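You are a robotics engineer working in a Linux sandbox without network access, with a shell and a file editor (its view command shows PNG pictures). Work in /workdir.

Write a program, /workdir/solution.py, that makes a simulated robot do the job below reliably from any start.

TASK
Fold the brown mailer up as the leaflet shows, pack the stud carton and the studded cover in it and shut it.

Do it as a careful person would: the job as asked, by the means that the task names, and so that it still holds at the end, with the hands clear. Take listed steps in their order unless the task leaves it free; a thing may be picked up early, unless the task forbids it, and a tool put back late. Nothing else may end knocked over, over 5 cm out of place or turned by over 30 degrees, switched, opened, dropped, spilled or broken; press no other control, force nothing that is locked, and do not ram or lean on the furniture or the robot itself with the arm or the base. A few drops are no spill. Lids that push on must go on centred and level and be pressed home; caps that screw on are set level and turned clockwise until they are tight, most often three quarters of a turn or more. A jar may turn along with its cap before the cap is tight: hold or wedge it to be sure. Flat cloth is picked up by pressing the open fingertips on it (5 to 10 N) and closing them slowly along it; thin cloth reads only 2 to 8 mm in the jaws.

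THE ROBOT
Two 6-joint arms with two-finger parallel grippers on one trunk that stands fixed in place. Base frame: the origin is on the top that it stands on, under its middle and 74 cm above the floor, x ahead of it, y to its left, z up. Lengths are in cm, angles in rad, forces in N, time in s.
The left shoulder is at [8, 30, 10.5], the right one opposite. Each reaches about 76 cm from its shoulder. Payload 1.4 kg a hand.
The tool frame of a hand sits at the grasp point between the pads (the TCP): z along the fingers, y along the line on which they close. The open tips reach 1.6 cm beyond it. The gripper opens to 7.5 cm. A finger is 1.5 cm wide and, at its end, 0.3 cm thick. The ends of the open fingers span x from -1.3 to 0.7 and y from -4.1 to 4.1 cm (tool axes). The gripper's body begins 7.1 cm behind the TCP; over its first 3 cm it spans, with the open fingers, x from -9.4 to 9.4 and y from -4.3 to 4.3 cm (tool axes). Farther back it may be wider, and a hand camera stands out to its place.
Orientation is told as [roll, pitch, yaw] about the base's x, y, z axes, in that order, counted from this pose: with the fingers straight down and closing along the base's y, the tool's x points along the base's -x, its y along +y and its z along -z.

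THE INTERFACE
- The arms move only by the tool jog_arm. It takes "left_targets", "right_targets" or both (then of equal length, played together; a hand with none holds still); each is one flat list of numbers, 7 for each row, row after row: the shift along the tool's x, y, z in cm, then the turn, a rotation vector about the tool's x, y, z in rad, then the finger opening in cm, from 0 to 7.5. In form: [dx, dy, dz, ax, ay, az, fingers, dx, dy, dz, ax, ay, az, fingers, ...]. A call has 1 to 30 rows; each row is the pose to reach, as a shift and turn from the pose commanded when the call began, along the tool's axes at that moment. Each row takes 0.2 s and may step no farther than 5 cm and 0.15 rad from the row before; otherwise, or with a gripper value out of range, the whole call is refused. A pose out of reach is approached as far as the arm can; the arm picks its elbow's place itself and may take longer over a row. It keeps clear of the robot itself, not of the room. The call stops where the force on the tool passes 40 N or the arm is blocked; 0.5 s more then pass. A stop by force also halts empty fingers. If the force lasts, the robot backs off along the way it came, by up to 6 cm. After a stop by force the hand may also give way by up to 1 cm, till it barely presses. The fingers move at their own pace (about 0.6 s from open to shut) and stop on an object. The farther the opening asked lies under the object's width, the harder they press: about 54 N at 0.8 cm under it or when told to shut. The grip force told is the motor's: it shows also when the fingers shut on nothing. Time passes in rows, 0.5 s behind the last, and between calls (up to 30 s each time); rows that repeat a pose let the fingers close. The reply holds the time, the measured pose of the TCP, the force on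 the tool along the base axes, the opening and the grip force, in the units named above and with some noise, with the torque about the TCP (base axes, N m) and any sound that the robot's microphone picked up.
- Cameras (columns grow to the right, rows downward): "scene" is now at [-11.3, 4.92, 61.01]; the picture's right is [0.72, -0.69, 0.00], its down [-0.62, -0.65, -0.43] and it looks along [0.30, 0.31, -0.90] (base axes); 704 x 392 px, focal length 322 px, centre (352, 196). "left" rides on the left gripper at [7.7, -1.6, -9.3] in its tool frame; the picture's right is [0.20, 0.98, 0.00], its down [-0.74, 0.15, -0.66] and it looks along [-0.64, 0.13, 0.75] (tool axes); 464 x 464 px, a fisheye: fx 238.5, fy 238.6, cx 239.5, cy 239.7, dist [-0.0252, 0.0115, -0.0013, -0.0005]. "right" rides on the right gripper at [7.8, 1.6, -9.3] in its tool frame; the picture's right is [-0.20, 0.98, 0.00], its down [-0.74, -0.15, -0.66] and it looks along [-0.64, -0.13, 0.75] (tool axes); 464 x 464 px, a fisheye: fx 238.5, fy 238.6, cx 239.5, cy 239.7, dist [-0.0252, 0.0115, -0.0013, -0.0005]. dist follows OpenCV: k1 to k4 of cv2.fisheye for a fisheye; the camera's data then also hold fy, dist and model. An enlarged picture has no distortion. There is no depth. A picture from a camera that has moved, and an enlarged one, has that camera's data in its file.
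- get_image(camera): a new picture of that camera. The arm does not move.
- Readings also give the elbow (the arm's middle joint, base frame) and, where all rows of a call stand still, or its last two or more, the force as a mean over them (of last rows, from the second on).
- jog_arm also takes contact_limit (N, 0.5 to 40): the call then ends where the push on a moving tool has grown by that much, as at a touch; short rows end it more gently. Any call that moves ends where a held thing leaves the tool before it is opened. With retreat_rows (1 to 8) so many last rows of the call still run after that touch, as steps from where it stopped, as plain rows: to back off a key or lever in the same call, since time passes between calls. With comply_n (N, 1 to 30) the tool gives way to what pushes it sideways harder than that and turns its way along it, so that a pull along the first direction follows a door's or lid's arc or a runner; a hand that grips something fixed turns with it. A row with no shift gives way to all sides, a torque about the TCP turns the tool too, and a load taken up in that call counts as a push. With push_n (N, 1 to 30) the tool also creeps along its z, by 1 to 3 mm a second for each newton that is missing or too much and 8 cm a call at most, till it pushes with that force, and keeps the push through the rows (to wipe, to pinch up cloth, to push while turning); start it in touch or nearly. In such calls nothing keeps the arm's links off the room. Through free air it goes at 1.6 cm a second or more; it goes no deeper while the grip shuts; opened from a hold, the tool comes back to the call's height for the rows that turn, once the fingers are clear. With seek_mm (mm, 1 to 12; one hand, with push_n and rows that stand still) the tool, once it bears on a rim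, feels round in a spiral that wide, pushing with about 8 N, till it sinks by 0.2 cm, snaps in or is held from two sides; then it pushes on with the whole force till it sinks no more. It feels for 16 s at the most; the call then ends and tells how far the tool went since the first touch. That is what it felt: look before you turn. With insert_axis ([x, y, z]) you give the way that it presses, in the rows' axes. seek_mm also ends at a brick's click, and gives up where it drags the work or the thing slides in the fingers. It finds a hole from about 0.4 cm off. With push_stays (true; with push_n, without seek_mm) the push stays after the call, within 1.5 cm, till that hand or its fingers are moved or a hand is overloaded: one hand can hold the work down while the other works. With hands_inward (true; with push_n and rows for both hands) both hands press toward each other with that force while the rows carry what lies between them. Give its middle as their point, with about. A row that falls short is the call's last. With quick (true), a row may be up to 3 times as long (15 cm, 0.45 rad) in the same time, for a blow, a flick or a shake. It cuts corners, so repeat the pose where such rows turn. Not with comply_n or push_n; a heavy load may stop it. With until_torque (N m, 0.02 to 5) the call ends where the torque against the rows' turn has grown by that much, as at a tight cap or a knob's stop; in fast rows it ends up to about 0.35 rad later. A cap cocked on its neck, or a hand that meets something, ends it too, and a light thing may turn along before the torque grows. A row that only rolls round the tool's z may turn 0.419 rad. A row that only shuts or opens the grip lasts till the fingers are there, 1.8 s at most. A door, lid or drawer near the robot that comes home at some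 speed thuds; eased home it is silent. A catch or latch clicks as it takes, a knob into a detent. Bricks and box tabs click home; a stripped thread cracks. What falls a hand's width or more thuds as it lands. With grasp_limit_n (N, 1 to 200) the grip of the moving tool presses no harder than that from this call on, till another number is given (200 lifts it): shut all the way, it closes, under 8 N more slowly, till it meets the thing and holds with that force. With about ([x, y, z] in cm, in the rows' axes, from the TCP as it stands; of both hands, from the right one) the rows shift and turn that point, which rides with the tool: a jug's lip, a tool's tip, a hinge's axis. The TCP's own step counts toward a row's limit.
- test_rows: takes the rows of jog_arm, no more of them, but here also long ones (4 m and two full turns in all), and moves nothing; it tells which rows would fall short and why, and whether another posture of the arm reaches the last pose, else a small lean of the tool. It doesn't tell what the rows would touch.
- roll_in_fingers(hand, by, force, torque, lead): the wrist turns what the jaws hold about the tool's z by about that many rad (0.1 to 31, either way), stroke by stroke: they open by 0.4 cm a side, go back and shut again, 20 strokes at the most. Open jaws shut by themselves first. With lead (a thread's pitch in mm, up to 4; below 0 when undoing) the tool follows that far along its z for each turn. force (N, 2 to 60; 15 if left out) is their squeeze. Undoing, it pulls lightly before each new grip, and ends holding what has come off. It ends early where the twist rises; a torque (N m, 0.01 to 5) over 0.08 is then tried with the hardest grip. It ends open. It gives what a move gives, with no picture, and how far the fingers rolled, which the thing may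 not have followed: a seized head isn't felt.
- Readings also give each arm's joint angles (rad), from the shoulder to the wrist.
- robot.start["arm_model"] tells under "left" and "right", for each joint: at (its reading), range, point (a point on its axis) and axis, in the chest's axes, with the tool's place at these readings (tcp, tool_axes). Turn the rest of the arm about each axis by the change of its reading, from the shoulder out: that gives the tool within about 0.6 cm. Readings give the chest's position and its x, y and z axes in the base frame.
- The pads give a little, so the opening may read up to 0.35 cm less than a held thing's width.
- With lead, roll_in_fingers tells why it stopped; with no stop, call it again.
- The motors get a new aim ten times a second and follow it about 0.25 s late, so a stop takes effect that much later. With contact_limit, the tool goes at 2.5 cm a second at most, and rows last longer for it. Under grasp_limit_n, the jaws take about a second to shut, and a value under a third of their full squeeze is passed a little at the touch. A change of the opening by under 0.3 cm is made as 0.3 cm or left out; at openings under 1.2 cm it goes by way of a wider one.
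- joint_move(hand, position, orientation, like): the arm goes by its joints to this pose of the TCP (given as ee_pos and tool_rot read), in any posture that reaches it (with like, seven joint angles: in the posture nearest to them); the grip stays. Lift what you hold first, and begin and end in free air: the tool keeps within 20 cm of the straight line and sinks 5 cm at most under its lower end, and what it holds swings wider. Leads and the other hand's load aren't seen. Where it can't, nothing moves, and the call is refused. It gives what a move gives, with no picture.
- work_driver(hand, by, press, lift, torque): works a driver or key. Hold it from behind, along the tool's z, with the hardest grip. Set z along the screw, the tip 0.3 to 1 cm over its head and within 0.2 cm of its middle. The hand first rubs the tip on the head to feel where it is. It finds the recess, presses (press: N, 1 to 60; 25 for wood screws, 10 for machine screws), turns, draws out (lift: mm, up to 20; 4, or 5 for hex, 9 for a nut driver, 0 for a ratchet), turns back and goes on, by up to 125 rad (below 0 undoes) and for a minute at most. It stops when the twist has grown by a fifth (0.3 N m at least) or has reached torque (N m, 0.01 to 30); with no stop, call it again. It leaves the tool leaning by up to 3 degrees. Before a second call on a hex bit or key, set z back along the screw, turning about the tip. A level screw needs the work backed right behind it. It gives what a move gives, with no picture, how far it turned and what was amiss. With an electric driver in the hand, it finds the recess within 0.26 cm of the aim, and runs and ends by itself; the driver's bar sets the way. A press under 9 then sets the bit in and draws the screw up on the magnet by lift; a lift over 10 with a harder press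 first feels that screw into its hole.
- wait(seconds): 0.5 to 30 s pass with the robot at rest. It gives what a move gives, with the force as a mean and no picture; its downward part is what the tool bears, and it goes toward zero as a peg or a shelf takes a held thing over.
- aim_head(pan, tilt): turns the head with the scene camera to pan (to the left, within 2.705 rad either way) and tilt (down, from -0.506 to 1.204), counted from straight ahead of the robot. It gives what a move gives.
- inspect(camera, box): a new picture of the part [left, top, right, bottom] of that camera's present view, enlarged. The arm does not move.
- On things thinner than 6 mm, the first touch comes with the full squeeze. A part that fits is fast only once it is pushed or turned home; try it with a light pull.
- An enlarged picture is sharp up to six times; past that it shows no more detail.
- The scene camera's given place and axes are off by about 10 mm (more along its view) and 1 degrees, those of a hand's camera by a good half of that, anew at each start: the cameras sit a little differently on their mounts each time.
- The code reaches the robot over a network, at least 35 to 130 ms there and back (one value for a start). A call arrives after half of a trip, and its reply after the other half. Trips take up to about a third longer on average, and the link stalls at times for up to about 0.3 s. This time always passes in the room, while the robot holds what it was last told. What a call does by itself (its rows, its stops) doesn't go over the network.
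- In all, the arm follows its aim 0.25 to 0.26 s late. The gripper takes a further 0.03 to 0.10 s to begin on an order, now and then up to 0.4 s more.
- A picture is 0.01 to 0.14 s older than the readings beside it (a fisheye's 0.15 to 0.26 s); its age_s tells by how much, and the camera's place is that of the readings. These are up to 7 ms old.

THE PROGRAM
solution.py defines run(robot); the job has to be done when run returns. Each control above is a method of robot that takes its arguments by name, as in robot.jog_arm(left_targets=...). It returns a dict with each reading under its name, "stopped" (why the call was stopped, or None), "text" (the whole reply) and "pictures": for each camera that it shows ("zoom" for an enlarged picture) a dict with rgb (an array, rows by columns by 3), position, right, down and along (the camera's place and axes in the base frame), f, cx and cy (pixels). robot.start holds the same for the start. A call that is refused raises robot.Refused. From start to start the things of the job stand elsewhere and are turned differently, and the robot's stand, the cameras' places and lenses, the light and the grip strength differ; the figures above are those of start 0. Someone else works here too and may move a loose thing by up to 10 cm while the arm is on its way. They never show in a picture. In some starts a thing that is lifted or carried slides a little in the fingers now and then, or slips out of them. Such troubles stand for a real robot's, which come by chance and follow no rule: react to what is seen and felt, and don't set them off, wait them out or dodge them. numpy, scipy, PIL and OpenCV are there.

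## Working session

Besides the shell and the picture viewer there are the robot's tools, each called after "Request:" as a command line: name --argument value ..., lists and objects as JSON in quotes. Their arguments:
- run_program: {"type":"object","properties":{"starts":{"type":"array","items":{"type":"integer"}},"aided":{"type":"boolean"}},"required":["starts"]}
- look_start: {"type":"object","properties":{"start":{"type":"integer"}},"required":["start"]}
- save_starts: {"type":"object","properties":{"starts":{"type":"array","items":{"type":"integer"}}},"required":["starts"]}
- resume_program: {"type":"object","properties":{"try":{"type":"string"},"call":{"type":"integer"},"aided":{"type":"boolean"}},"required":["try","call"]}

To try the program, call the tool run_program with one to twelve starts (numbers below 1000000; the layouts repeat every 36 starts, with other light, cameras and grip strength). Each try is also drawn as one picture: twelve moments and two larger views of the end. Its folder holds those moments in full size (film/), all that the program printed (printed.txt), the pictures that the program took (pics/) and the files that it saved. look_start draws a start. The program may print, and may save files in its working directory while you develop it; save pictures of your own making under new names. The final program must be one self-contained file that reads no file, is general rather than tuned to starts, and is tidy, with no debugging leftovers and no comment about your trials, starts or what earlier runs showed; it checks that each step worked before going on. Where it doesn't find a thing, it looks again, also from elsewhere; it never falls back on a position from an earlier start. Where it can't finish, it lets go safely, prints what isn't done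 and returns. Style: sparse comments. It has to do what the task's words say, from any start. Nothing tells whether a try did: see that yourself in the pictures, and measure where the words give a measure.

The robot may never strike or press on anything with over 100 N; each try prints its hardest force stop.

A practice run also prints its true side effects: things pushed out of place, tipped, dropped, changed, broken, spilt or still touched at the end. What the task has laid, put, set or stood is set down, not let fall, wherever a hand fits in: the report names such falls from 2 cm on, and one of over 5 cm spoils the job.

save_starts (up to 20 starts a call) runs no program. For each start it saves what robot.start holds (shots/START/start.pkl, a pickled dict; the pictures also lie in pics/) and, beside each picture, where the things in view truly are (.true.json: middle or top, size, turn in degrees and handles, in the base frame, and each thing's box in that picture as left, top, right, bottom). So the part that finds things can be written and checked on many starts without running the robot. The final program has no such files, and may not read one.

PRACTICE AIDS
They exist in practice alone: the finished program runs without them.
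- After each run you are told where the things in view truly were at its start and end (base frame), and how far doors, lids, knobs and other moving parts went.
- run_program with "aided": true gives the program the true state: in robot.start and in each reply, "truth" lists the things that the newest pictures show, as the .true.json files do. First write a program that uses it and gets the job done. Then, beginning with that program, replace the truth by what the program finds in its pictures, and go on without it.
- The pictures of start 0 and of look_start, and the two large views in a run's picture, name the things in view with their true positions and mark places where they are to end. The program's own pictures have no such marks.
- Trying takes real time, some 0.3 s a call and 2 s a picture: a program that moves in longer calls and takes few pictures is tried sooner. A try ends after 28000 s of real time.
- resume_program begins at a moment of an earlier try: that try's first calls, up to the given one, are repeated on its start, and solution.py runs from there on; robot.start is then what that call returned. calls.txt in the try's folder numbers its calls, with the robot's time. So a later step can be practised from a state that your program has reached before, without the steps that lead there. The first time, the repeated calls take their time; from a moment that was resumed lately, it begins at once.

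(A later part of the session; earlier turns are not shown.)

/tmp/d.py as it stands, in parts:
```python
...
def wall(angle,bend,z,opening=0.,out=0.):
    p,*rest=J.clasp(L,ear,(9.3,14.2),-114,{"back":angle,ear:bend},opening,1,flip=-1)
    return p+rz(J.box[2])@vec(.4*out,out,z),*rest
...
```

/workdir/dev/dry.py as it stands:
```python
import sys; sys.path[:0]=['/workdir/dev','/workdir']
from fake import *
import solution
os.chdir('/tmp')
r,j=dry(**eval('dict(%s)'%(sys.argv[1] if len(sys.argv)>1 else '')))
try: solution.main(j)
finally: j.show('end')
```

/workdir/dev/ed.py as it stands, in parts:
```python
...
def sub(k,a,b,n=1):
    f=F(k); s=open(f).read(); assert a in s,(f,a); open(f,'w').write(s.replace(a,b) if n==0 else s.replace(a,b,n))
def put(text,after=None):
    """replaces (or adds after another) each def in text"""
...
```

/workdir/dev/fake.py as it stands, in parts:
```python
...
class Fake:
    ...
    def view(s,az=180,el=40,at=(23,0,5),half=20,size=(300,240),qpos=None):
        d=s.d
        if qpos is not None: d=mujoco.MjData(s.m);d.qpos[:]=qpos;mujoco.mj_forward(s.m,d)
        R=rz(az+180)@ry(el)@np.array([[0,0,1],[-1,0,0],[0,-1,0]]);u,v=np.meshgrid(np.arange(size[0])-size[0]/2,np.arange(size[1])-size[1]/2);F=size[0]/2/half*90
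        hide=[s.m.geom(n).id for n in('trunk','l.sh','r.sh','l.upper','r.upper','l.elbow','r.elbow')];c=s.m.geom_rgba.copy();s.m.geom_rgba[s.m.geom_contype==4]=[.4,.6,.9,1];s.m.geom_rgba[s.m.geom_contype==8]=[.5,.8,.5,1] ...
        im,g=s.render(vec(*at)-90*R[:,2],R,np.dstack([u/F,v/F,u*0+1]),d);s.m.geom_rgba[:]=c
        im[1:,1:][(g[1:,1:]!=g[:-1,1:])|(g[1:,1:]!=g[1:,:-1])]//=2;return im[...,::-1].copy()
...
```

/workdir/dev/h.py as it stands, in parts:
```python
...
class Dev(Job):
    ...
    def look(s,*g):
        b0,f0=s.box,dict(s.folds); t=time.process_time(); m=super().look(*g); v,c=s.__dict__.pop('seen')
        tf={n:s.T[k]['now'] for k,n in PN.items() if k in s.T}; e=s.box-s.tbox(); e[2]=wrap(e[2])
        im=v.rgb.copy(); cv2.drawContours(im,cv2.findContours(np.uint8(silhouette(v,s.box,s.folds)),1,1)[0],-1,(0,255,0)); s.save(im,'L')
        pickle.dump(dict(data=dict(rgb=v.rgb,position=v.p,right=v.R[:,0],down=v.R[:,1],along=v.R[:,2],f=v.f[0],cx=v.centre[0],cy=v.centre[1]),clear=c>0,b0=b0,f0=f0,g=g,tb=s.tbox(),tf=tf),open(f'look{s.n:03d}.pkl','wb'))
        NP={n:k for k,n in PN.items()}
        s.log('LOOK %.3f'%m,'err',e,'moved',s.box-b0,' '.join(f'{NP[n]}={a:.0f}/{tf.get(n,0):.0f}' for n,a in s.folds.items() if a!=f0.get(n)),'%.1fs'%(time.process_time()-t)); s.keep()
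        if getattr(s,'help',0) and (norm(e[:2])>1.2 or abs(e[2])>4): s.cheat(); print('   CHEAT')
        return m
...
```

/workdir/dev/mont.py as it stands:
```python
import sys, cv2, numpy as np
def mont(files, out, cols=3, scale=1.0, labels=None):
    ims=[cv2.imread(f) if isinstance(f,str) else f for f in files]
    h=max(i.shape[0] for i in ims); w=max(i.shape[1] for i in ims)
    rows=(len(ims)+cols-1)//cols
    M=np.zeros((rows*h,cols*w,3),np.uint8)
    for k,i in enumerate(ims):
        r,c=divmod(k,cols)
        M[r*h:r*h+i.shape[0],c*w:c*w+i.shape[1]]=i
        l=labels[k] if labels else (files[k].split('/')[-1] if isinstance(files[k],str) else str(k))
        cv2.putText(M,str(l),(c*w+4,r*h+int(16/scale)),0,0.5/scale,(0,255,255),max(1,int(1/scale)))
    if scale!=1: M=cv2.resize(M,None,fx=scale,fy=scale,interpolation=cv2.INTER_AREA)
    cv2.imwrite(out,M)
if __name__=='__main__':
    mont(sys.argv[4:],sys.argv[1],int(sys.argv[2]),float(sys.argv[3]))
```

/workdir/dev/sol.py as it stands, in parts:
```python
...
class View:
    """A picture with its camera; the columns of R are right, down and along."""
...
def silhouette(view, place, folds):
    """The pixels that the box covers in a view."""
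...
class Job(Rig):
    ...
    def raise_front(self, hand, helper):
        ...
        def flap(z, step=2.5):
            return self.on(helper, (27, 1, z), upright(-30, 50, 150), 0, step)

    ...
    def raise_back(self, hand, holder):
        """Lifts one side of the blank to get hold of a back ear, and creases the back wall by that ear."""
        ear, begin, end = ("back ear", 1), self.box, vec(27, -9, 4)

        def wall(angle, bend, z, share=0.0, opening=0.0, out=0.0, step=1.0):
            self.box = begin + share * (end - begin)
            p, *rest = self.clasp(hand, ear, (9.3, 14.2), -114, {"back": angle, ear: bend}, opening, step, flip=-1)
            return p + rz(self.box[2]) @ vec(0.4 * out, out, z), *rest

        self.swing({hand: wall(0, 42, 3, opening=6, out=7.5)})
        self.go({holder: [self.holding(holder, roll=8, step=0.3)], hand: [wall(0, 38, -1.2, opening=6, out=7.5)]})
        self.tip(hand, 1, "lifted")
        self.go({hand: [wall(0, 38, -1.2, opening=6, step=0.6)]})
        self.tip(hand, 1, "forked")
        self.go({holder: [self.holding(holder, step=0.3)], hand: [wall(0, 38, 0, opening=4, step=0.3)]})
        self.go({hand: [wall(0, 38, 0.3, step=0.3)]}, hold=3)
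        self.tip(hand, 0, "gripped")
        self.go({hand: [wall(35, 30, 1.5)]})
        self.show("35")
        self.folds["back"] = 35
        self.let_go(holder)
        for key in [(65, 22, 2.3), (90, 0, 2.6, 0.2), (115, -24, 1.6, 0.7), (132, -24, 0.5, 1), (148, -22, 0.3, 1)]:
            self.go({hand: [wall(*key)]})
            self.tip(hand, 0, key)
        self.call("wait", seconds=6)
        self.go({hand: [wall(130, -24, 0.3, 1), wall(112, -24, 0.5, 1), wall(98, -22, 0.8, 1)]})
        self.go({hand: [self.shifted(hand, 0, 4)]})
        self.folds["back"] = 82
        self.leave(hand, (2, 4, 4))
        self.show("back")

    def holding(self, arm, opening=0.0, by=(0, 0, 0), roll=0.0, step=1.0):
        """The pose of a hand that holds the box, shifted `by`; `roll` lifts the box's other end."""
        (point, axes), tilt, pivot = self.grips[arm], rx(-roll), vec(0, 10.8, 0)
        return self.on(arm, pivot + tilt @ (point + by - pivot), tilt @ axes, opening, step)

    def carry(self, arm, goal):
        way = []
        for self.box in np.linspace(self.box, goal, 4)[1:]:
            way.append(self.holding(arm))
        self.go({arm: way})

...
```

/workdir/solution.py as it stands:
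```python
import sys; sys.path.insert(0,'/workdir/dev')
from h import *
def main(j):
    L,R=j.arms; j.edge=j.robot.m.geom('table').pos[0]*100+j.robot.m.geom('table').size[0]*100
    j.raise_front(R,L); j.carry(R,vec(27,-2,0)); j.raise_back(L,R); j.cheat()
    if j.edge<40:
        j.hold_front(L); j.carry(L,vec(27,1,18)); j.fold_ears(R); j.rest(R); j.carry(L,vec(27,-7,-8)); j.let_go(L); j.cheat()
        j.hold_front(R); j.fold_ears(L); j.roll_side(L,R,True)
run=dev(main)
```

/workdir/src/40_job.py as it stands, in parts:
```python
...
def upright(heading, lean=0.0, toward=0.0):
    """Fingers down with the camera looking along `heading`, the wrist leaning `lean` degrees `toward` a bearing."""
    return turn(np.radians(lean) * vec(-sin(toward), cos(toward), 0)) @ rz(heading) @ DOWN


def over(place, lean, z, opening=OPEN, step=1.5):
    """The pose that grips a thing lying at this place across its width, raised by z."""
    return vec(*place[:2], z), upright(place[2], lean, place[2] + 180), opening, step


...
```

```bash
cd /workdir; cat > /tmp/e.py <<'E'
import sys; sys.path.insert(0,'/workdir/dev')
from ed import *
sub('50','upright(-30, 50, 150)','upright(50, 45, 145)')
sub('50','''ear, begin, end = ("back ear", 1), self.box, vec(27, -9, 4)''','ear = "back ear", 1')
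sub('50','z, share=0.0, opening','z, opening')
sub('50','''            self.box = begin + share * (end - begin)
''','')
sub('50','[(65, 22, 2.3), (90, 0, 2.6, 0.2), (115, -24, 1.6, 0.7), (132, -24, 0.5, 1), (148, -22, 0.3, 1)]','[(65, 22, 2.3), (90, 0, 2.6), (115, -24, 1.6), (132, -24, 0.5), (148, -22, 0.3)]')
sub('50','[wall(130, -24, 0.3, 1), wall(112, -24, 0.5, 1), wall(98, -22, 0.8, 1)]','[wall(130, -24, 0.3), wall(112, -24, 0.5), wall(98, -22, 0.8)]')
sub('50','wall(0, 42, 3, opening=6, out=7.5)','wall(0, 42, 2, opening=6, out=7)')
sub('50','out=7.5','out=7')
sub('solution.py','j.carry(R,vec(27,-2,0))','j.carry(R,vec(27,-9.5,8))')
E
python3 /tmp/e.py
(python3 dev/dry.py "box=(33,-1,0),edge=49" > /tmp/b.txt 2>&1 &  python3 dev/dry.py "box=(26,-1,0),edge=35.5,items=((21.5,30.5,90),(31.5,30.5,90))" > /tmp/a.txt 2>&1; wait); (head -12 /tmp/b.txt; cat /tmp/a.txt) | sed 's/F\[0, 0, 0\]//' | cut -c1-170
```

```text
[4] t=13.8 tipped box [33.3 -0.9 -0.5] tilt 9 
        hits l.f0/FLAP:2.6 r.f1/FW:1.2
[5] t=15.5 in tip [-9.33  6.46  0.94]  op 7.5 box [33.7 -0.9 -0.3] tilt 15 
        hits r.f1/FW:1.5 l.f0/FLAP:2.2 r.f1/floor:1.2
[7] t=24.7 on pad tip [-9.46  6.72  0.58]  op 7.5 box [33.4 -1.1  0.6]  FW=26
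        hits r.f1/floor:0.5 l.f0/FLAP:1.1 r.f0'/FW:0.5 l.f1/floor:1.7 r.f0/FW:0.7 l.f0/floor:7.2
[8] t=28.4 gripped tip [-8.08  6.56  2.98]  op 0.23 box [33.5 -1.2  0.5]  FW=49
        hits l.f0/floor:6.5 l.f1/floor:1.2 r.f0/FW:11.7 r.f1/FW:10.3
[12] t=44.1 over tip [-3.37  6.3   2.97]  op 0.24 box [26.8 -1.1  0.1] tilt 5 FW=141 BW=5 lFE=-10 rFE=-10
        hits l.f0/floor:5.6 l.f1/floor:0.5 r.f0/FW:14.5 r.f1/FW:15.0 r.f0'/FW:1.1 r.f1'/FW:2.6
[16] t=54.1 lifted tip [12.07 20.43  1.19]  op 6.0 box [ 26.9 -10.    8. ] tilt 4 FW=90 rBE=2 rOW=2 rWT=2
        hits r.f0/FW:14.3 r.f0'/FW:6.8 r.f1/FW:12.9 r.f1'/FW:6.8
[4] t=14.4 tipped box [26.3 -1.  -0.3] tilt 12 
        hits l.f0/FLAP:1.1 r.f1/FW:1.2
[5] t=16.1 in tip [-9.37  6.5   0.86]  op 7.5 box [26.4 -1.  -0.2] tilt 14 
        hits r.f1/FW:1.0 l.f0/FLAP:0.9
[7] t=25.9 on pad tip [-9.39  6.77  0.55]  op 7.5 box [26.4 -1.2  0.8]  FW=26
        hits l.f0/FLAP:0.2 r.f0'/FW:0.3 l.f1/floor:2.5 r.f0/FW:0.5 l.f0/floor:8.6
[8] t=29.6 gripped tip [-8.06  6.55  2.94]  op 0.24 box [26.4 -1.2  0.7]  FW=49
        hits l.f0/floor:7.7 l.f1/floor:1.8 r.f0/FW:11.4 r.f1/FW:10.7
[12] t=44.1 over tip [-3.36  6.32  2.97]  op 0.25 box [26.8 -1.2  0. ] tilt 5 FW=141 BW=5 lFE=-10 rFE=-10
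        hits l.f0/floor:6.3 l.f1/floor:0.5 r.f0/FW:13.7 r.f1/FW:13.5 r.f0'/FW:1.0 r.f1'/FW:2.6
[16] t=54.1 lifted tip [12.07 20.43  1.19]  op 6.0 box [ 26.9 -10.    8. ] tilt 4 FW=90 rOW=2 rWT=2
        hits r.f0/FW:15.0 r.f0'/FW:6.8 r.f1/FW:14.4 r.f1'/FW:5.7
[17] t=57.2 forked tip [ 9.27 13.4   1.24]  op 6.0 box [ 26.8 -10.4   8.1] tilt 1 FW=90
        hits r.f0/FW:10.5 r.f0'/FW:4.8 r.f1/FW:10.9 r.f1'/FW:6.4 l.f0/lBE:2.0
[19] t=61.2 gripped tip [ 9.27 13.4   2.75]  op 0.0 box [27.4 -9.6  7.7] tilt 1 FW=89
        hits r.f0/FW:13.2 r.f0'/FW:0.4 r.f1/FW:13.7 r.f1'/FW:2.8
[20] t=63.1 35 box [27.4 -9.6  7.8] tilt 1 FW=89
        hits r.f0/FW:12.0 r.f1/FW:5.2 r.f0'/FW:4.1 r.f1'/FW:0.9
[23] t=71.0 (65, 22, 2.3) tip [ 6.23 13.93  5.89]  op -0.0 box [27.4 -9.6  7.8]  FW=83
        hits r.f0/FW:1.7 r.f1/FW:1.7
[24] t=72.7 (90, 0, 2.6) tip [ 6.17 14.19  5.9 ]  op -0.0 box [27.4 -9.6  7.8]  FW=83
[25] t=74.6 (115, -24, 1.6) tip [ 6.19 13.88  5.25]  op 0.0 box [27.4 -9.6  7.8]  FW=83
[26] t=75.7 (132, -24, 0.5) tip [ 5.16 13.88  4.  ]  op -0.0 box [27.4 -9.6  7.8]  FW=83
[27] t=76.8 (148, -22, 0.3) tip [ 4.21 13.93  3.3 ]  op -0.0 box [27.4 -9.6  7.8]  FW=83
[32] t=92.6 back box [27.4 -9.6  7.8]  FW=83
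[34] t=100.2 held tip [-6.17  6.55  3.44]  op 0.27 box [27.4 -9.6  7.8]  FW=90
        hits l.f1/FW:3.5 l.f0/FW:3.4
[38] t=116.1 back ear tip [8.46 7.67 2.87]  op -0.0 box [27.2  1.3 18.8]  FW=90 rBE=-19
        hits l.f0/FW:16.4 l.f1/FW:14.3 l.f0'/FW:7.1 l.f1'/FW:6.8 r.f1/rBE:0.6 r.f0/rBE:0.3
[39] t=118.8 back ear box [27.2  1.3 18.9]  FW=90 rBE=-19
        hits l.f0/FW:11.3 l.f1/FW:13.2 l.f1'/FW:4.7 l.f0'/FW:5.7
[42] t=132.0 front ear tip [-3.13  7.71  2.77]  op -0.0 box [26.8  1.3 18.3]  FW=90 rFE=138 rBE=-19
        hits l.f0/FW:15.8 l.f1/FW:15.9 l.f1'/FW:5.4 l.f0'/FW:7.0 r.f1/rFE:0.0 r.f0/rFE:2.6
[43] t=134.7 front ear box [27.2  1.4 18.8]  FW=90 rFE=81 rBE=-19
        hits l.f0/FW:12.6 l.f1/FW:12.3 r.f0/rFE:1.5 l.f1'/FW:6.9 l.f0'/FW:0.8
[47] t=145.3 end box [  72.6    0.1 -168.4] tilt 170 FW=86 rFE=84 rBE=-8 lOW=2 rOW=3
        hits l.f0/FW:21.7 l.f1/FW:19.2 l.f0'/FW:7.3 l.f1'/FW:5.4
Traceback (most recent call last):
  File "/workdir/dev/dry.py", line 6, in <module>
    try: solution.main(j)
         ~~~~~~~~~~~~~^^^
  File "/workdir/solution.py", line 8, in main
    j.hold_front(R); j.fold_ears(L); j.roll_side(L,R,True)
    ~~~~~~~~~~~~^^^
  File "/workdir/dev/sol.py", line 1061, in hold_front
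    self.swing({arm: self.holding(arm, 5, (-0.7, 2.4, 6))})
    ~~~~~~~~~~^^^^^^^^^^^^^^^^^^^^^^^^^^^^^^^^^^^^^^^^^^^^^
  File "/workdir/dev/sol.py", line 301, in swing
    raise Failed(f"the {arm.name} arm cannot reach {np.round(p, 1)}")
sol.Failed: the right arm cannot reach [77.5 10.2  9. ]
```

```bash
cd /workdir; cat > /tmp/e.py <<'E'
import sys; sys.path.insert(0,'/workdir/dev')
from ed import *
sub('50','self.holding(holder, roll=8, step=0.3)','self.holding(holder, 0, 0.6 * UP, 8, 0.3)')
E
python3 /tmp/e.py
python3 dev/dry.py "box=(26,-1,0),edge=35.5,items=((21.5,30.5,90),(31.5,30.5,90))" > /tmp/a.txt 2>&1; tail -n +11 /tmp/a.txt | sed -e 's/F\[0, 0, 0\]//' -e "s/ [lr].f[01]'*\/FW:[0-9.]*//g" | grep -v "hits$" | cut -c1-170
```

```text
[16] t=54.1 lifted tip [12.07 20.43  1.19]  op 6.0 box [ 26.8 -10.1   8. ] tilt 6 FW=90 rOW=2 rWT=3
[17] t=57.2 forked tip [ 9.29 13.43  1.21]  op 6.0 box [ 26.8 -10.3   8.3] tilt 4 FW=87 lBE=16 rBE=2 rOW=2
        hits l.f0/lBE:0.4
[19] t=61.2 gripped tip [ 9.34 13.45  2.65]  op 0.26 box [27.1 -9.7  7.7]  FW=90 lBE=38
        hits l.f0/lBE:4.9 l.f1/lBE:12.0
[20] t=63.1 35 box [27.3 -9.7  7.6] tilt 5 FW=94 BW=30 lBE=30
        hits l.f0/lBE:12.1 l.f1/lBE:10.6
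[23] t=71.0 (65, 22, 2.3) tip [ 6.27 13.89  5.89]  op 0.22 box [24.3 -8.1 -7.1] tilt 9 FW=83 BW=52 lBE=36
        hits l.f0/lBE:12.6 l.f1/lBE:11.7
[24] t=72.7 (90, 0, 2.6) tip [ 6.12 14.26  5.93]  op 0.23 box [ 24.   -8.2 -10.1] tilt 14 FW=83 BW=76 lBE=18
        hits l.f0/lBE:12.1 l.f1/lBE:10.9
[25] t=74.6 (115, -24, 1.6) tip [ 6.17 13.81  5.33]  op 0.2 box [ 22.3  -8.3 -14.9] tilt 13 FW=83 BW=100 lBE=-3 LID=2
        hits l.f0/lBE:11.0 l.f1/lBE:11.6
[26] t=75.7 (132, -24, 0.5) tip [ 5.11 13.79  4.1 ]  op 0.2 box [ 22.   -9.1 -11.6] tilt 7 FW=83 BW=121 lBE=-9 LID=7 lWG=2
        hits l.f0/lBE:10.3 l.f1/lBE:9.6 l.f1''/lWG:2.0 l.f1'''/lWG:2.0
[27] t=76.8 (148, -22, 0.3) tip [ 4.18 13.73  3.59]  op 0.22 box [22.1 -9.7 -9.1] tilt 6 FW=83 BW=138 lBE=-12 rBE=-8 LID=9 lWG=4
        hits l.f0/lBE:10.6 l.f1/lBE:10.7 l.f1''/lWG:1.5 l.f1'''/lWG:1.5
[32] t=92.6 back box [ 20.7  -6.2 -26.9]  FW=83 BW=80 lBE=10
        hits l.f0/lBE:13.8 l.f1/lBE:12.1 l.f1''/lWG:2.2 l.f1'''/lWG:2.2
[34] t=101.2 held tip [-5.95  6.58  3.57]  op 0.18 box [ 20.9  -6.3 -27. ]  FW=89 BW=80 lBE=10
[38] t=116.5 back ear tip [3.66 7.66 3.08]  op -0.0 box [27.3  1.3 19.1]  FW=90 BW=73 lBE=10 rBE=129
        hits r.f1/rBE:0.5 r.f0/rBE:1.7
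[39] t=119.2 back ear box [27.1  1.1 18.6]  FW=90 BW=80 lBE=10 rBE=75
        hits r.f0/rBE:1.1
[42] t=132.4 front ear tip [-3.11  7.71  2.78]  op -0.0 box [26.8  1.2 18.2]  FW=90 BW=80 rFE=139 lBE=10 rBE=75
        hits r.f0/rFE:2.4
[43] t=135.1 front ear box [27.1  1.2 18.5]  FW=90 BW=80 rFE=82 lBE=10 rBE=75
        hits r.f0/rFE:1.5
[49] t=153.3 held tip [-5.97  6.27  3.63]  op 0.27 box [27.2 -6.8 -7.8] tilt 1 FW=89 BW=80 rFE=82 lBE=10 rBE=75
[52] t=166.5 back ear tip [3.59 7.78 2.86]  op -0.0 box [27.4 -7.1 -8.5] tilt 3 FW=87 BW=73 rFE=82 lBE=130 rBE=75
        hits l.f0/lBE:1.8 l.f1/lBE:2.5
[53] t=169.2 back ear box [27.1 -6.9 -7.8] tilt 3 FW=87 BW=79 rFE=82 lBE=76 rBE=75
        hits l.f1/lBE:1.3
[56] t=183.0 front ear tip [-3.26  7.68  2.7 ]  op -0.0 box [26.9 -7.1 -7.4] tilt 3 FW=88 BW=79 lFE=139 rFE=82 lBE=76 rBE=75
        hits l.f0/lFE:0.2 l.f1/lFE:1.9
[57] t=185.7 front ear box [27.  -7.2 -7.6] tilt 3 FW=87 BW=79 lFE=82 rFE=82 lBE=76 rBE=75
        hits l.f1/lFE:1.7
[59] t=189.3 rolled box [26.9 -7.6 -7.9] tilt 10 FW=90 BW=80 lFE=82 rFE=81 lBE=76 rBE=75 rOW=10
[61] t=192.9 under box [27.  -7.5 -8.2]  FW=89 BW=80 lFE=82 rFE=82 lBE=76 rBE=75 lOW=19 lWT=11 lIW=10
        hits l.f1/lIW:0.3
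[65] t=197.7 up tip [-0.78 11.34  4.57]  op 6.0 box [26.9 -7.7 -8.6]  FW=90 BW=79 lFE=89 rFE=82 lBE=87 rBE=75 lOW=79 lWT=37 lIW=33
        hits l.f1/lIW:0.9 l.f0/lWT:2.0 l.f0/lOW:4.4
[66] t=199.6 caged tip [-0.71 10.99  4.62]  op 5.7 box [27.  -7.7 -8.6]  FW=90 BW=79 lFE=89 rFE=82 lBE=88 rBE=75 lOW=83 lWT=48 lIW=41
        hits l.f0/lOW:0.8 l.f1/lIW:0.5
[68] t=206.0 free box [27.1 -7.8 -8.4]  FW=83 BW=79 lFE=88 rFE=82 lBE=88 rBE=75 lOW=82 lWT=48 lIW=41
        hits l.f0/lOW:0.4 l.f1/lIW:0.5
[70] t=211.4 propped tip [6.56 8.49 8.02]  op -0.0 box [27.1 -7.9 -8.4]  FW=83 BW=91 lFE=88 rFE=82 lBE=89 rBE=75 lOW=82 lWT=48 lIW=42 LID=5
        hits l.f0/lOW:0.3 l.f1/lIW:0.4 r.palm/rWG:0.1 r.f0/LID:0.2
[71] t=214.5 backed tip [-0.65 10.77  3.75]  op 4.71 box [27.  -7.9 -8.5]  FW=85 BW=91 lFE=89 rFE=82 lBE=89 rBE=75 lOW=85 lWT=66 lIW=68 LID=4
        hits r.f0/LID:0.2 l.f0/lOW:0.3 l.f1/lIW:0.8 r.f1/LID:0.0
[72] t=216.8 low tip [-0.66 10.75  1.51]  op 2.31 box [27.  -7.4 -9.3]  FW=84 BW=90 lFE=89 rFE=82 lBE=90 rBE=75 lOW=89 lWT=85 lIW=81 LID=4
        hits r.f0/LID:0.3 r.f1/LID:0.0 l.f1/lIW:0.9 l.f0/lOW:0.7 l.f0''/lOW:0.2
[73] t=218.9 squeezed tip [-0.83 10.96  1.44]  op 0.88 box [27.  -7.  -8.3]  FW=84 BW=91 lFE=90 rFE=82 lBE=90 rBE=75 lOW=90 lWT=90 lIW=90 LID=5
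        hits r.f0/LID:0.9 l.f0''/lOW:8.6 l.f1/lIW:7.6 l.f0'/lOW:7.9 l.f0/lOW:9.6 l.f1'/lIW:8.1 l.f1''/lIW:8.3 r.f1/LID:0.2
[75] t=221.9 end box [26.9 -7.  -8.5]  FW=84 BW=90 lFE=90 rFE=82 lBE=90 rBE=75 lOW=90 lWT=90 lIW=90 LID=4
        hits l.f0/lOW:10.8 l.f0'/lOW:11.6 l.f0''/lOW:6.7 l.f1/lIW:11.3 l.f1'/lIW:10.5 l.f1''/lIW:5.9 r.f0/LID:0.5
Traceback (most recent call last):
  File "/workdir/dev/dry.py", line 6, in <module>
    try: solution.main(j)
         ~~~~~~~~~~~~~^^^
  File "/workdir/solution.py", line 8, in main
    j.hold_front(R); j.fold_ears(L); j.roll_side(L,R,True)
                                     ~~~~~~~~~~~^^^^^^^^^^
  File "/workdir/dev/sol.py", line 1127, in roll_side
    self.seat_tabs(hand, clicks)
    ~~~~~~~~~~~~~~^^^^^^^^^^^^^^
  File "/workdir/dev/sol.py", line 1142, in seat_tabs
    self.tip(hand, 0, f"held {self.last[hand.name + '_finger_force']}")
                              ~~~~~~~~~^^^^^^^^^^^^^^^^^^^^^^^^^^^^^
KeyError: 'left_finger_force'
```

```bash
cd /workdir; cat > dev/lk.py <<'E'
import sys; sys.path.insert(0,'/workdir/dev')
from h import *
from mont import mont
def load(f):
    d=pickle.load(open(f,'rb')); d['v']=View(d['data'],'scene',None); d['clear']=np.float32(d['clear']); return d
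def diff(d,place=None,folds=None):
    v=d['v']; seen=card_area(v,d['clear']); m=silhouette(v,d['tb'] if place is None else place,folds or d['tf'])
    im=(v.rgb[...,::-1]*(.5+.5*d['clear'][...,None])).astype(np.uint8); e=(m-seen)*d['clear']; im[e>0]=(0,0,255); im[e<0]=(255,0,0); return im
if __name__=='__main__': mont([diff(load(f)) for f in sys.argv[1:]],'/workdir/viz/a.png',3,.7)
E
cat > /tmp/e.py <<'E'
import sys; sys.path.insert(0,'/workdir/dev')
from ed import *
put('''
def card_area(view, clear):
    seen = np.uint8(cv2.blur(view.warmth, (3, 3)) > 0.28)
    return cv2.drawContours(seen, cv2.findContours(seen, cv2.RETR_EXTERNAL, cv2.CHAIN_APPROX_SIMPLE)[0], -1, 1, -1)
''','silhouette')
E
python3 /tmp/e.py; python3 dev/lk.py runs/063_start13/look{312,339,083}.pkl runs/063_start2/look{085,100,148}.pkl
```

```text
(no output)
```

View /workdir/viz/a.png

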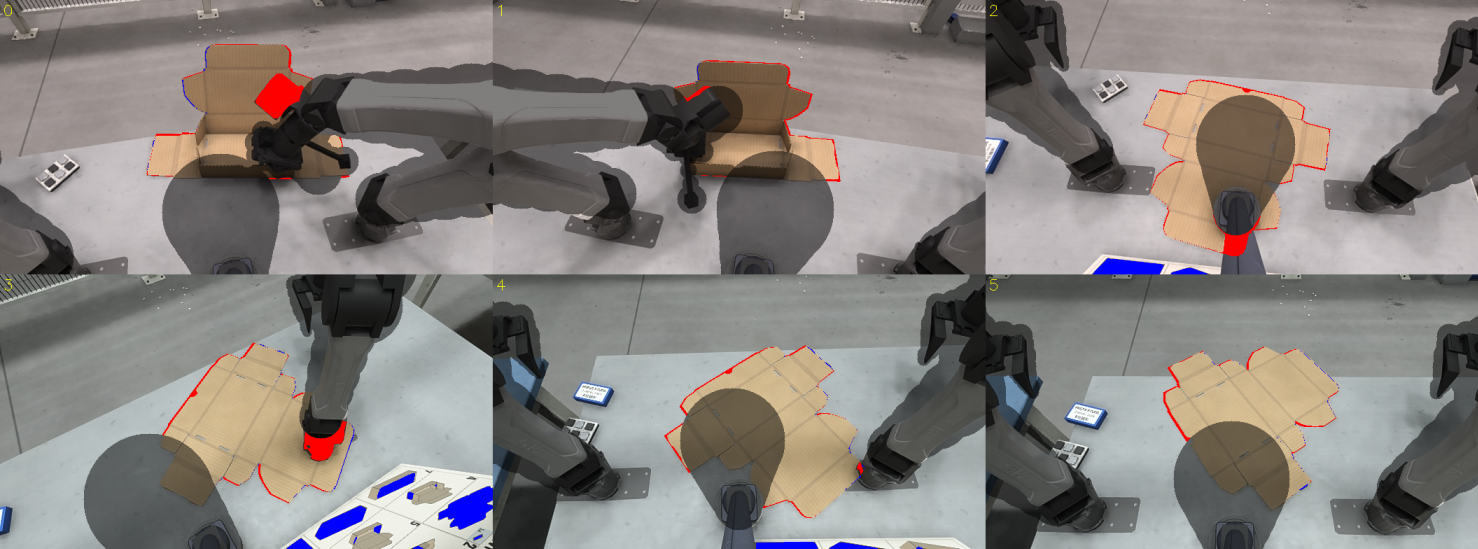

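```bash
cd /workdir; ls; wc -l src/*.py dev/*.py; cat src/10_core.py
```

```text
dev
pics
runs
shots
solution.py
src
start0
states
viz
   340 src/10_core.py
    65 src/15_box.py
   133 src/20_vision.py
    39 src/25_fit.py
    43 src/30_things.py
   171 src/40_job.py
   159 src/45_pack.py
   197 src/50_fold.py
    69 src/60_lid.py
    20 dev/cal1.py
    31 dev/cal2.py
    47 dev/cal3.py
    49 dev/des.py
     7 dev/dry.py
    21 dev/ed.py
   135 dev/fake.py
   100 dev/h.py
    38 dev/kin.py
    91 dev/lib.py
     9 dev/lk.py
    15 dev/mont.py
    13 dev/ov.py
    26 dev/rect.py
    26 dev/s_all.py
    10 dev/s_lid.py
    11 dev/s_prep.py
     0 dev/short.py
  1216 dev/sol.py
    56 dev/vis.py
  3137 total
"""Folds the roll-end mailer, packs the carton and the cover in it and shuts it."""
import re

import cv2
import numpy as np
from scipy.optimize import least_squares
from scipy.spatial.distance import cdist
from scipy.spatial.transform import Rotation

UP = np.array([0.0, 0.0, 1.0])
DOWN = np.diag([-1.0, 1.0, -1.0])
TIP = np.array([0.15, 0.0, 1.6])  # fingertips in the tool frame; all poses below are of this point
JOINTS = [0, 1, 3, 4, 5, 6]
FRICTION_LAG = np.radians([0.25, 0.45, 0.6, 0.3, 0.45, 0.4])
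OPEN = 7.5
TRUNK_RADIUS = 4.8
TRUNK_BALLS = np.array([(0, 0, z, 4.0) for z in range(0, 40, 3)])
TOUCH = 0.4  # cm a row while meeting something hard
FINGER_BALLS = [(-0.25, 0.15, -0.5, 0.5), (-0.8, 0.3, -1.7, 0.9), (-0.5, 0.6, -3.5, 1.0), (-2.5, 0.6, -3.5, 1.0),
                (-4.3, 0.8, -5.2, 1.2), (-0.9, 1.0, -5.2, 1.4), (-1, 1.6, -7.2, 1.8), (-4, 1.6, -7.2, 1.7),
                (-7, 1.4, -7.5, 1.5), (-9.3, 1.4, -7.8, 1.4)]
HAND_BALLS = np.array([*((x, y, -9.5, 1.7) for x in (-1, -4.6, -8.3) for y in (-2.9, 0, 2.9)), (-8.5, 0, -11.5, 1.8),
                       (-4.6, 0, -12, 3.1), (-4.6, 0, -15, 3.1), (0, -0.6, -13.8, 1), (2.5, -0.9, -13.5, 1),
                       (5, -1.3, -13.1, 1), (8.2, -1.7, -12.4, 2.1)])


class Failed(Exception):
    pass


class Lost(Failed):
    """What the hand should hold is not in it."""


def turn(vector):
    return Rotation.from_rotvec(vector).as_matrix()


def turn_of(matrix):
    return Rotation.from_matrix(matrix).as_rotvec()


def rx(deg):
    return turn([np.radians(deg), 0, 0])


def ry(deg):
    return turn([0, np.radians(deg), 0])


def rz(deg):
    return turn([0, 0, np.radians(deg)])


def sin(deg):
    return np.sin(np.radians(deg))


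def cos(deg):
    return np.cos(np.radians(deg))


def bearing(v):
    return np.degrees(np.arctan2(v[1], v[0]))


def wrap(deg, period=360):
    return (deg + period / 2) % period - period / 2


def norm(v):
    return np.linalg.norm(v, axis=-1)


def unit(v):
    v = np.asarray(v, float)
    return v / (norm(v)[..., None] + 1e-12)


def vec(*values):
    return np.array(values, float)


def between(key, table):
    """Interpolates a table of rows of numbers."""
    return [np.interp(key, list(table), column) for column in zip(*table.values())]


class Arm:
    """Kinematics of one arm. `fit` holds joint offsets, base error and camera mount error."""

    PRIOR = np.r_[0.01, 0.01, 0.015, [0.035] * 3, 0.7, 0.7, 0.3, [0.012] * 3, [0.5] * 3, [0.008] * 3]

    def __init__(self, name, start):
        model, chest = start["arm_model"][name], np.array(start["chest position"])
        self.name = name
        self.side = 1 if name == "left" else -1
        self.zero = np.array(model["at"])[JOINTS]
        self.limits = np.array(model["range"])[JOINTS].T + [[0.02], [-0.02]]
        self.easy = np.clip(self.limits, [-1.3, -0.6, 0.8, -1.3, 0.5, -2], [1.3, 1.3, 2.8, 1.5, 2.6, 2])
        self.points = np.array(model["point"])[JOINTS] + chest
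        self.axes = unit(np.array(model["axis"])[JOINTS])
        self.R0 = turn(turn_of(np.array(model["tool_axes"]).T))
        self.p0 = np.array(model["tcp"]) + chest + self.R0 @ TIP
        self.base = self.points[0] * [1, 1, 0]
        self.fit = np.zeros(18)
        self.opening = OPEN
        self.sync(start)

    def angles(self, reply):
        return np.array(reply[self.name + "_joint angles"])[JOINTS]

    def reading(self, reply):
        R = Rotation.from_euler("xyz", reply[self.name + "_tool_rot"]).as_matrix() @ DOWN
        return np.array(reply[self.name + "_ee_pos"]) + R @ TIP, R

    def sync(self, reply):
        self.q = self.angles(reply)
        self.lead = np.zeros(6)
        self.commanded = self.reading(reply)

    def chain(self, q):
        R, t, points, axes = np.eye(3), np.zeros(3), [], []
        for point, axis, step in zip(self.points, self.axes, turn(self.axes * (q - self.zero)[:, None])):
            points.append(R @ point + t)
            axes.append(R @ axis)
            R = R @ step
            t = points[-1] - R @ point
        return R @ self.p0 + t, R @ self.R0, np.array(points), np.array(axes)

    def pose(self, q=None):
        p, R, _, _ = self.chain((self.q if q is None else q) + self.fit[:6])
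        lean = turn(self.fit[9:12])
        return lean @ (p - self.base) + self.base + self.fit[6:9], lean @ R

    def balls(self, q=None, opening=None):
        """The arm's shape as spheres: rows of x, y, z and radius."""
        p, R, (_, shoulder, elbow, wrist, _, roll), axes = self.chain((self.q if q is None else q) + self.fit[:6])
        knee = elbow + 0.06 * (wrist - elbow) + 0.22 * np.cross(wrist - elbow, axes[2])
        hub = roll + 3.7 * axes[5]
        half = (self.opening if opening is None else opening) / 2
        fingers = [(x, side * (y + half), z, r) for x, y, z, r in FINGER_BALLS for side in (1, -1)]
        hand = np.vstack([fingers, HAND_BALLS * [1, self.side, 1, 1]])
        hand[:, :3] = p + hand[:, :3] @ R.T
        links = [(shoulder, elbow, 3.8, 7), (elbow - 1.5 * axes[2], knee - axes[2], 4.2, 2),
                 (elbow + 1.5 * axes[2], knee + axes[2], 4.2, 2), (knee, wrist, 3.9, 8), (wrist, hub, 3.9, 3),
                 (hub, hub + 8 * axes[4], 3.7, 4)]
        balls = np.vstack([hand] + [np.linspace([*a, r], [*b, r], count) for a, b, r, count in links])
        return balls + [*self.fit[6:9], 0]

    def solve(self, p, R, q=None):
        """Joint readings at which the fingertips truly have this pose, and the miss in cm."""
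        lean = turn(self.fit[9:12]).T
        p, R = lean @ (p - self.base - self.fit[6:9]) + self.base, lean @ R
        if q is None:
            q = vec(-np.radians(bearing(p - self.base)), 0.4, 1.5, 1.0, 1.57, 0)
        for _ in range(40):
            at, At, points, axes = self.chain(q + self.fit[:6])
            miss = np.r_[p - at, 20 * turn_of(R @ At.T)]
            if norm(miss) < 0.01:
                break
            J = np.vstack([np.cross(axes, at - points).T, 20 * axes.T])
            step = J.T @ np.linalg.solve(J @ J.T + np.eye(6), miss)
            q = np.clip(q + step * min(1, 0.5 / np.abs(step).max()), *self.limits)
        return q, norm(miss)

    def line(self, q, goal, count):
        """Joint rows along the straight line from q to the goal pose."""
        p, R = self.pose(q)
        swing, rows = turn_of(R.T @ goal[1]), []
        for f in np.arange(1, count + 1) / count:
            q, miss = self.solve(p + f * (goal[0] - p), R @ turn(f * swing), q)
            if miss > 1.5:
                raise Failed(f"the {self.name} arm cannot reach {np.round(goal[0], 1)}")
            rows.append(q)
        return rows

    def targets(self, rows):
        """jog_arm numbers for these rows; each joint is led by what friction makes it lag."""
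        p0, R0 = self.commanded
        numbers = []
        for q, opening in rows:
            self.lead = np.clip(self.lead + 2 * (q - self.q), -FRICTION_LAG, FRICTION_LAG)
            self.q, self.opening = q, float(np.clip(opening, 0, OPEN))
            self.commanded = p, R = self.chain(q + self.lead)[:2]
            numbers += [*(R0.T @ (p - R @ TIP - p0) + TIP), *turn_of(R0.T @ R), self.opening]
        return [round(float(x), 5) for x in numbers]


class Rig:
    """Both arms and the cameras, in one calibrated frame."""

    HEAD_PRIOR = np.r_[1.5, 0.7, 0.7, [0.015] * 3]

    def __init__(self, robot):
        self.robot = robot
        self.last = robot.start
        self.left, self.right = self.arms = Arm("left", robot.start), Arm("right", robot.start)
        self.head_fit = np.zeros(6)
        self.clicks = 0

    def call(self, control, **arguments):
        reply = getattr(self.robot, control)(**arguments)
        self.last = {**self.last, **reply, "pictures": None}
        self.clicks += str(reply.get("heard")).count("click")
        return reply

    def where(self, arm):
        return arm.pose(arm.angles(self.last))

    def gap(self, arm):
        return self.last[arm.name + "_opening"]

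    def play(self, rows, hold=0, loaded=False, **options):
        """Plays {arm: [(joints, opening), ...]}. Card that shifts in the jaws stops a call; the rest then follows."""
        total = max(len(r) for r in rows.values()) + hold
        rows = {arm: r + r[-1:] * (total - len(r)) for arm, r in rows.items()}
        while any(rows.values()):
            targets = {arm.name + "_targets": arm.targets(r[:30]) for arm, r in rows.items()}
            reply = self.call("jog_arm", **targets, **options)
            stopped = reply["stopped"] or "out of reach" * ("out of reach" in reply["text"])
            if not stopped:
                rows = {arm: r[30:] for arm, r in rows.items()}
                continue
            for arm in rows:
                arm.sync(self.last)
            row = re.search(r"row (\d+).*left the tool", stopped)
            if not row:
                raise Failed(f"a move ended early ({stopped})")
            if loaded:
                raise Lost
            for arm, r in rows.items():
                (q, opening), *rest = r[int(row[1]) - 1:]
                rows[arm] = [(x, opening) for x in self.joint_rows(arm, arm.q, q)] + rest

    def go(self, ways, step=1.5, hold=0, **options):
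        """Moves {arm: [(place, axes, opening[, step]), ...]} on straight lines, the arms in step."""
        rows = {arm: [(arm.q, arm.opening)] for arm in ways}
        for i in range(max(len(way) for way in ways.values())):
            goals = {arm: way[min(i, len(way) - 1)] for arm, way in ways.items()}
            count = 1
            for arm, goal in goals.items():
                p, R = arm.pose(rows[arm][-1][0])
                pace = (*goal, step)[3]
                count = max(count, norm(goal[0] - p) / pace, abs(goal[2] - rows[arm][-1][1]) / (2 * pace),
                            norm(turn_of(R.T @ goal[1])) / min(0.1, 0.1 * pace))
            count = int(np.ceil(count - 0.01))
            for arm, goal in goals.items():
                q, opening = rows[arm][-1]
                rows[arm] += zip(arm.line(q, goal, count), np.linspace(opening, goal[2], count + 1)[1:])
        self.play({arm: r[1:] for arm, r in rows.items()}, hold, **options)

    def trace(self, arm, way, most=3.0, **options):
        """Follows poses against a spring, leading each by what the soft arm fell short before."""
        lead = np.zeros(3)
        for p, *rest in way:
            self.go({arm: [(p + lead, *rest)]}, **options)
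            lead = np.clip(lead + 0.8 * (p - self.where(arm)[0]), -most, most)

    def room(self, balls, others):
        """How far these spheres stay from other spheres, the table, the trunk and the leaflet."""
        trunk = norm(balls[:, :2]) - TRUNK_RADIUS
        nearest = np.min([(cdist(balls[:, :3], others[:, :3]) - others[:, 3]).min(1),
                          balls[:, 2], trunk, balls[:, 0] + 4 + 0.3 * balls[:, 2]], 0)
        return (nearest - balls[:, 3]).min()

    def joint_rows(self, arm, a, b):
        poses = [arm.pose(q) for q in np.linspace(a, b, 7)]
        count = max(max(norm(p - P) / 3.5, norm(turn_of(r.T @ R)) / 0.11) for (p, r), (P, R) in zip(poses, poses[1:]))
        return list(np.linspace(a, b, int(6 * count) + 2)[1:])

    def route(self, arm, goal, opening):
        """Joint rows to the goal through free air, by way of other postures if need be."""
        other = self.right if arm is self.left else self.left
        others = np.vstack([other.balls() + [0, 0, 0, 1], self.obstacles()])

        def room(q):
            return min(self.room(arm.balls(q, width), others) for width in {opening, arm.opening})

        ends = [(q, room(q) - 0.3) for q in (arm.q, goal)]

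        def free(a, b):
            count = int(np.abs(b - a).max() / 0.05) + 2
            postures = np.linspace(a, b, count)[np.argsort(np.arange(count) * 0.618 % 1)[::-1]]
            return all(room(q) > min(2, *(r + 3 * np.abs(q - end).max() for end, r in ends)) for q in postures)

        way, random = [arm.q, goal], np.random.default_rng(0)
        for spread in np.linspace(0.1, 0.9, 1500):
            if all(free(a, b) for a, b in zip(way, way[1:])):
                return [(q, opening) for a, b in zip(way, way[1:]) for q in self.joint_rows(arm, a, b)]
            shares = np.sort(random.uniform(0, 1, (1 + (spread > 0.25), 1)), 0)
            detour = random.normal(0, spread, 6) + random.normal(0, spread / 3, (len(shares), 6))
            way = [arm.q, *np.clip(arm.q + shares * (goal - arm.q) + detour, *arm.easy), goal]
        raise Failed(f"no free way was found for the {arm.name} arm")

    def swing(self, goals):
        """Moves {arm: (place, axes, opening)} through free air, one arm after the other."""
        for arm, (p, R, opening, *_) in goals.items():
            q, miss = arm.solve(p, R)
            if miss > 1.5:
                raise Failed(f"the {arm.name} arm cannot reach {np.round(p, 1)}")
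            if np.abs(q - arm.q).max() > 0.01 or opening != arm.opening:
                self.play({arm: self.route(arm, q, opening)})

    def shifted(self, arm, by, opening=None):
        p, R = arm.pose()
        return p + by, R, arm.opening if opening is None else opening

    def aim(self, point):
        offset = point - vec(-10, 0, 61)
        tilt = np.arctan2(-offset[2], norm(offset[:2]))
        self.call("aim_head", pan=float(np.radians(bearing(offset))), tilt=float(min(tilt, 1.2)))

    def picture(self, camera="scene", box=None):
        if box is None:
            data = self.call("get_image", camera=camera)["pictures"][camera]
        else:
            data = self.call("inspect", camera=camera, box=[int(b) for b in box])["pictures"]["zoom"]
        view = View(data, camera, self.last)
        view.p, view.R = self.camera_pose(view)
        return view

    def close_up(self, view, point, half):
        """An enlarged picture of what lies within `half` cm of a point in the head camera's present view."""
        pixel, size = view.project(point), view.f[0] * half / ((point - view.p) @ view.R[:, 2])
        return self.picture(box=np.clip([pixel - size, pixel + size], 0, view.rgb.shape[1::-1]).ravel())

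    def camera_pose(self, view):
        p, R = view.told
        if view.camera == "scene":
            pan, tilt = np.degrees(view.reply["head pan, tilt"])
            head = rz(pan) @ ry(tilt)
            return p + head @ self.head_fit[:3], turn(head @ self.head_fit[3:]) @ R
        arm = getattr(self, view.camera)
        read_p, read_R = arm.reading(view.reply)
        true_p, true_R = arm.pose(arm.angles(view.reply))
        return (true_p + true_R @ (read_R.T @ (p - read_p) + arm.fit[12:15]),
                true_R @ turn(arm.fit[15:]) @ read_R.T @ R)
```

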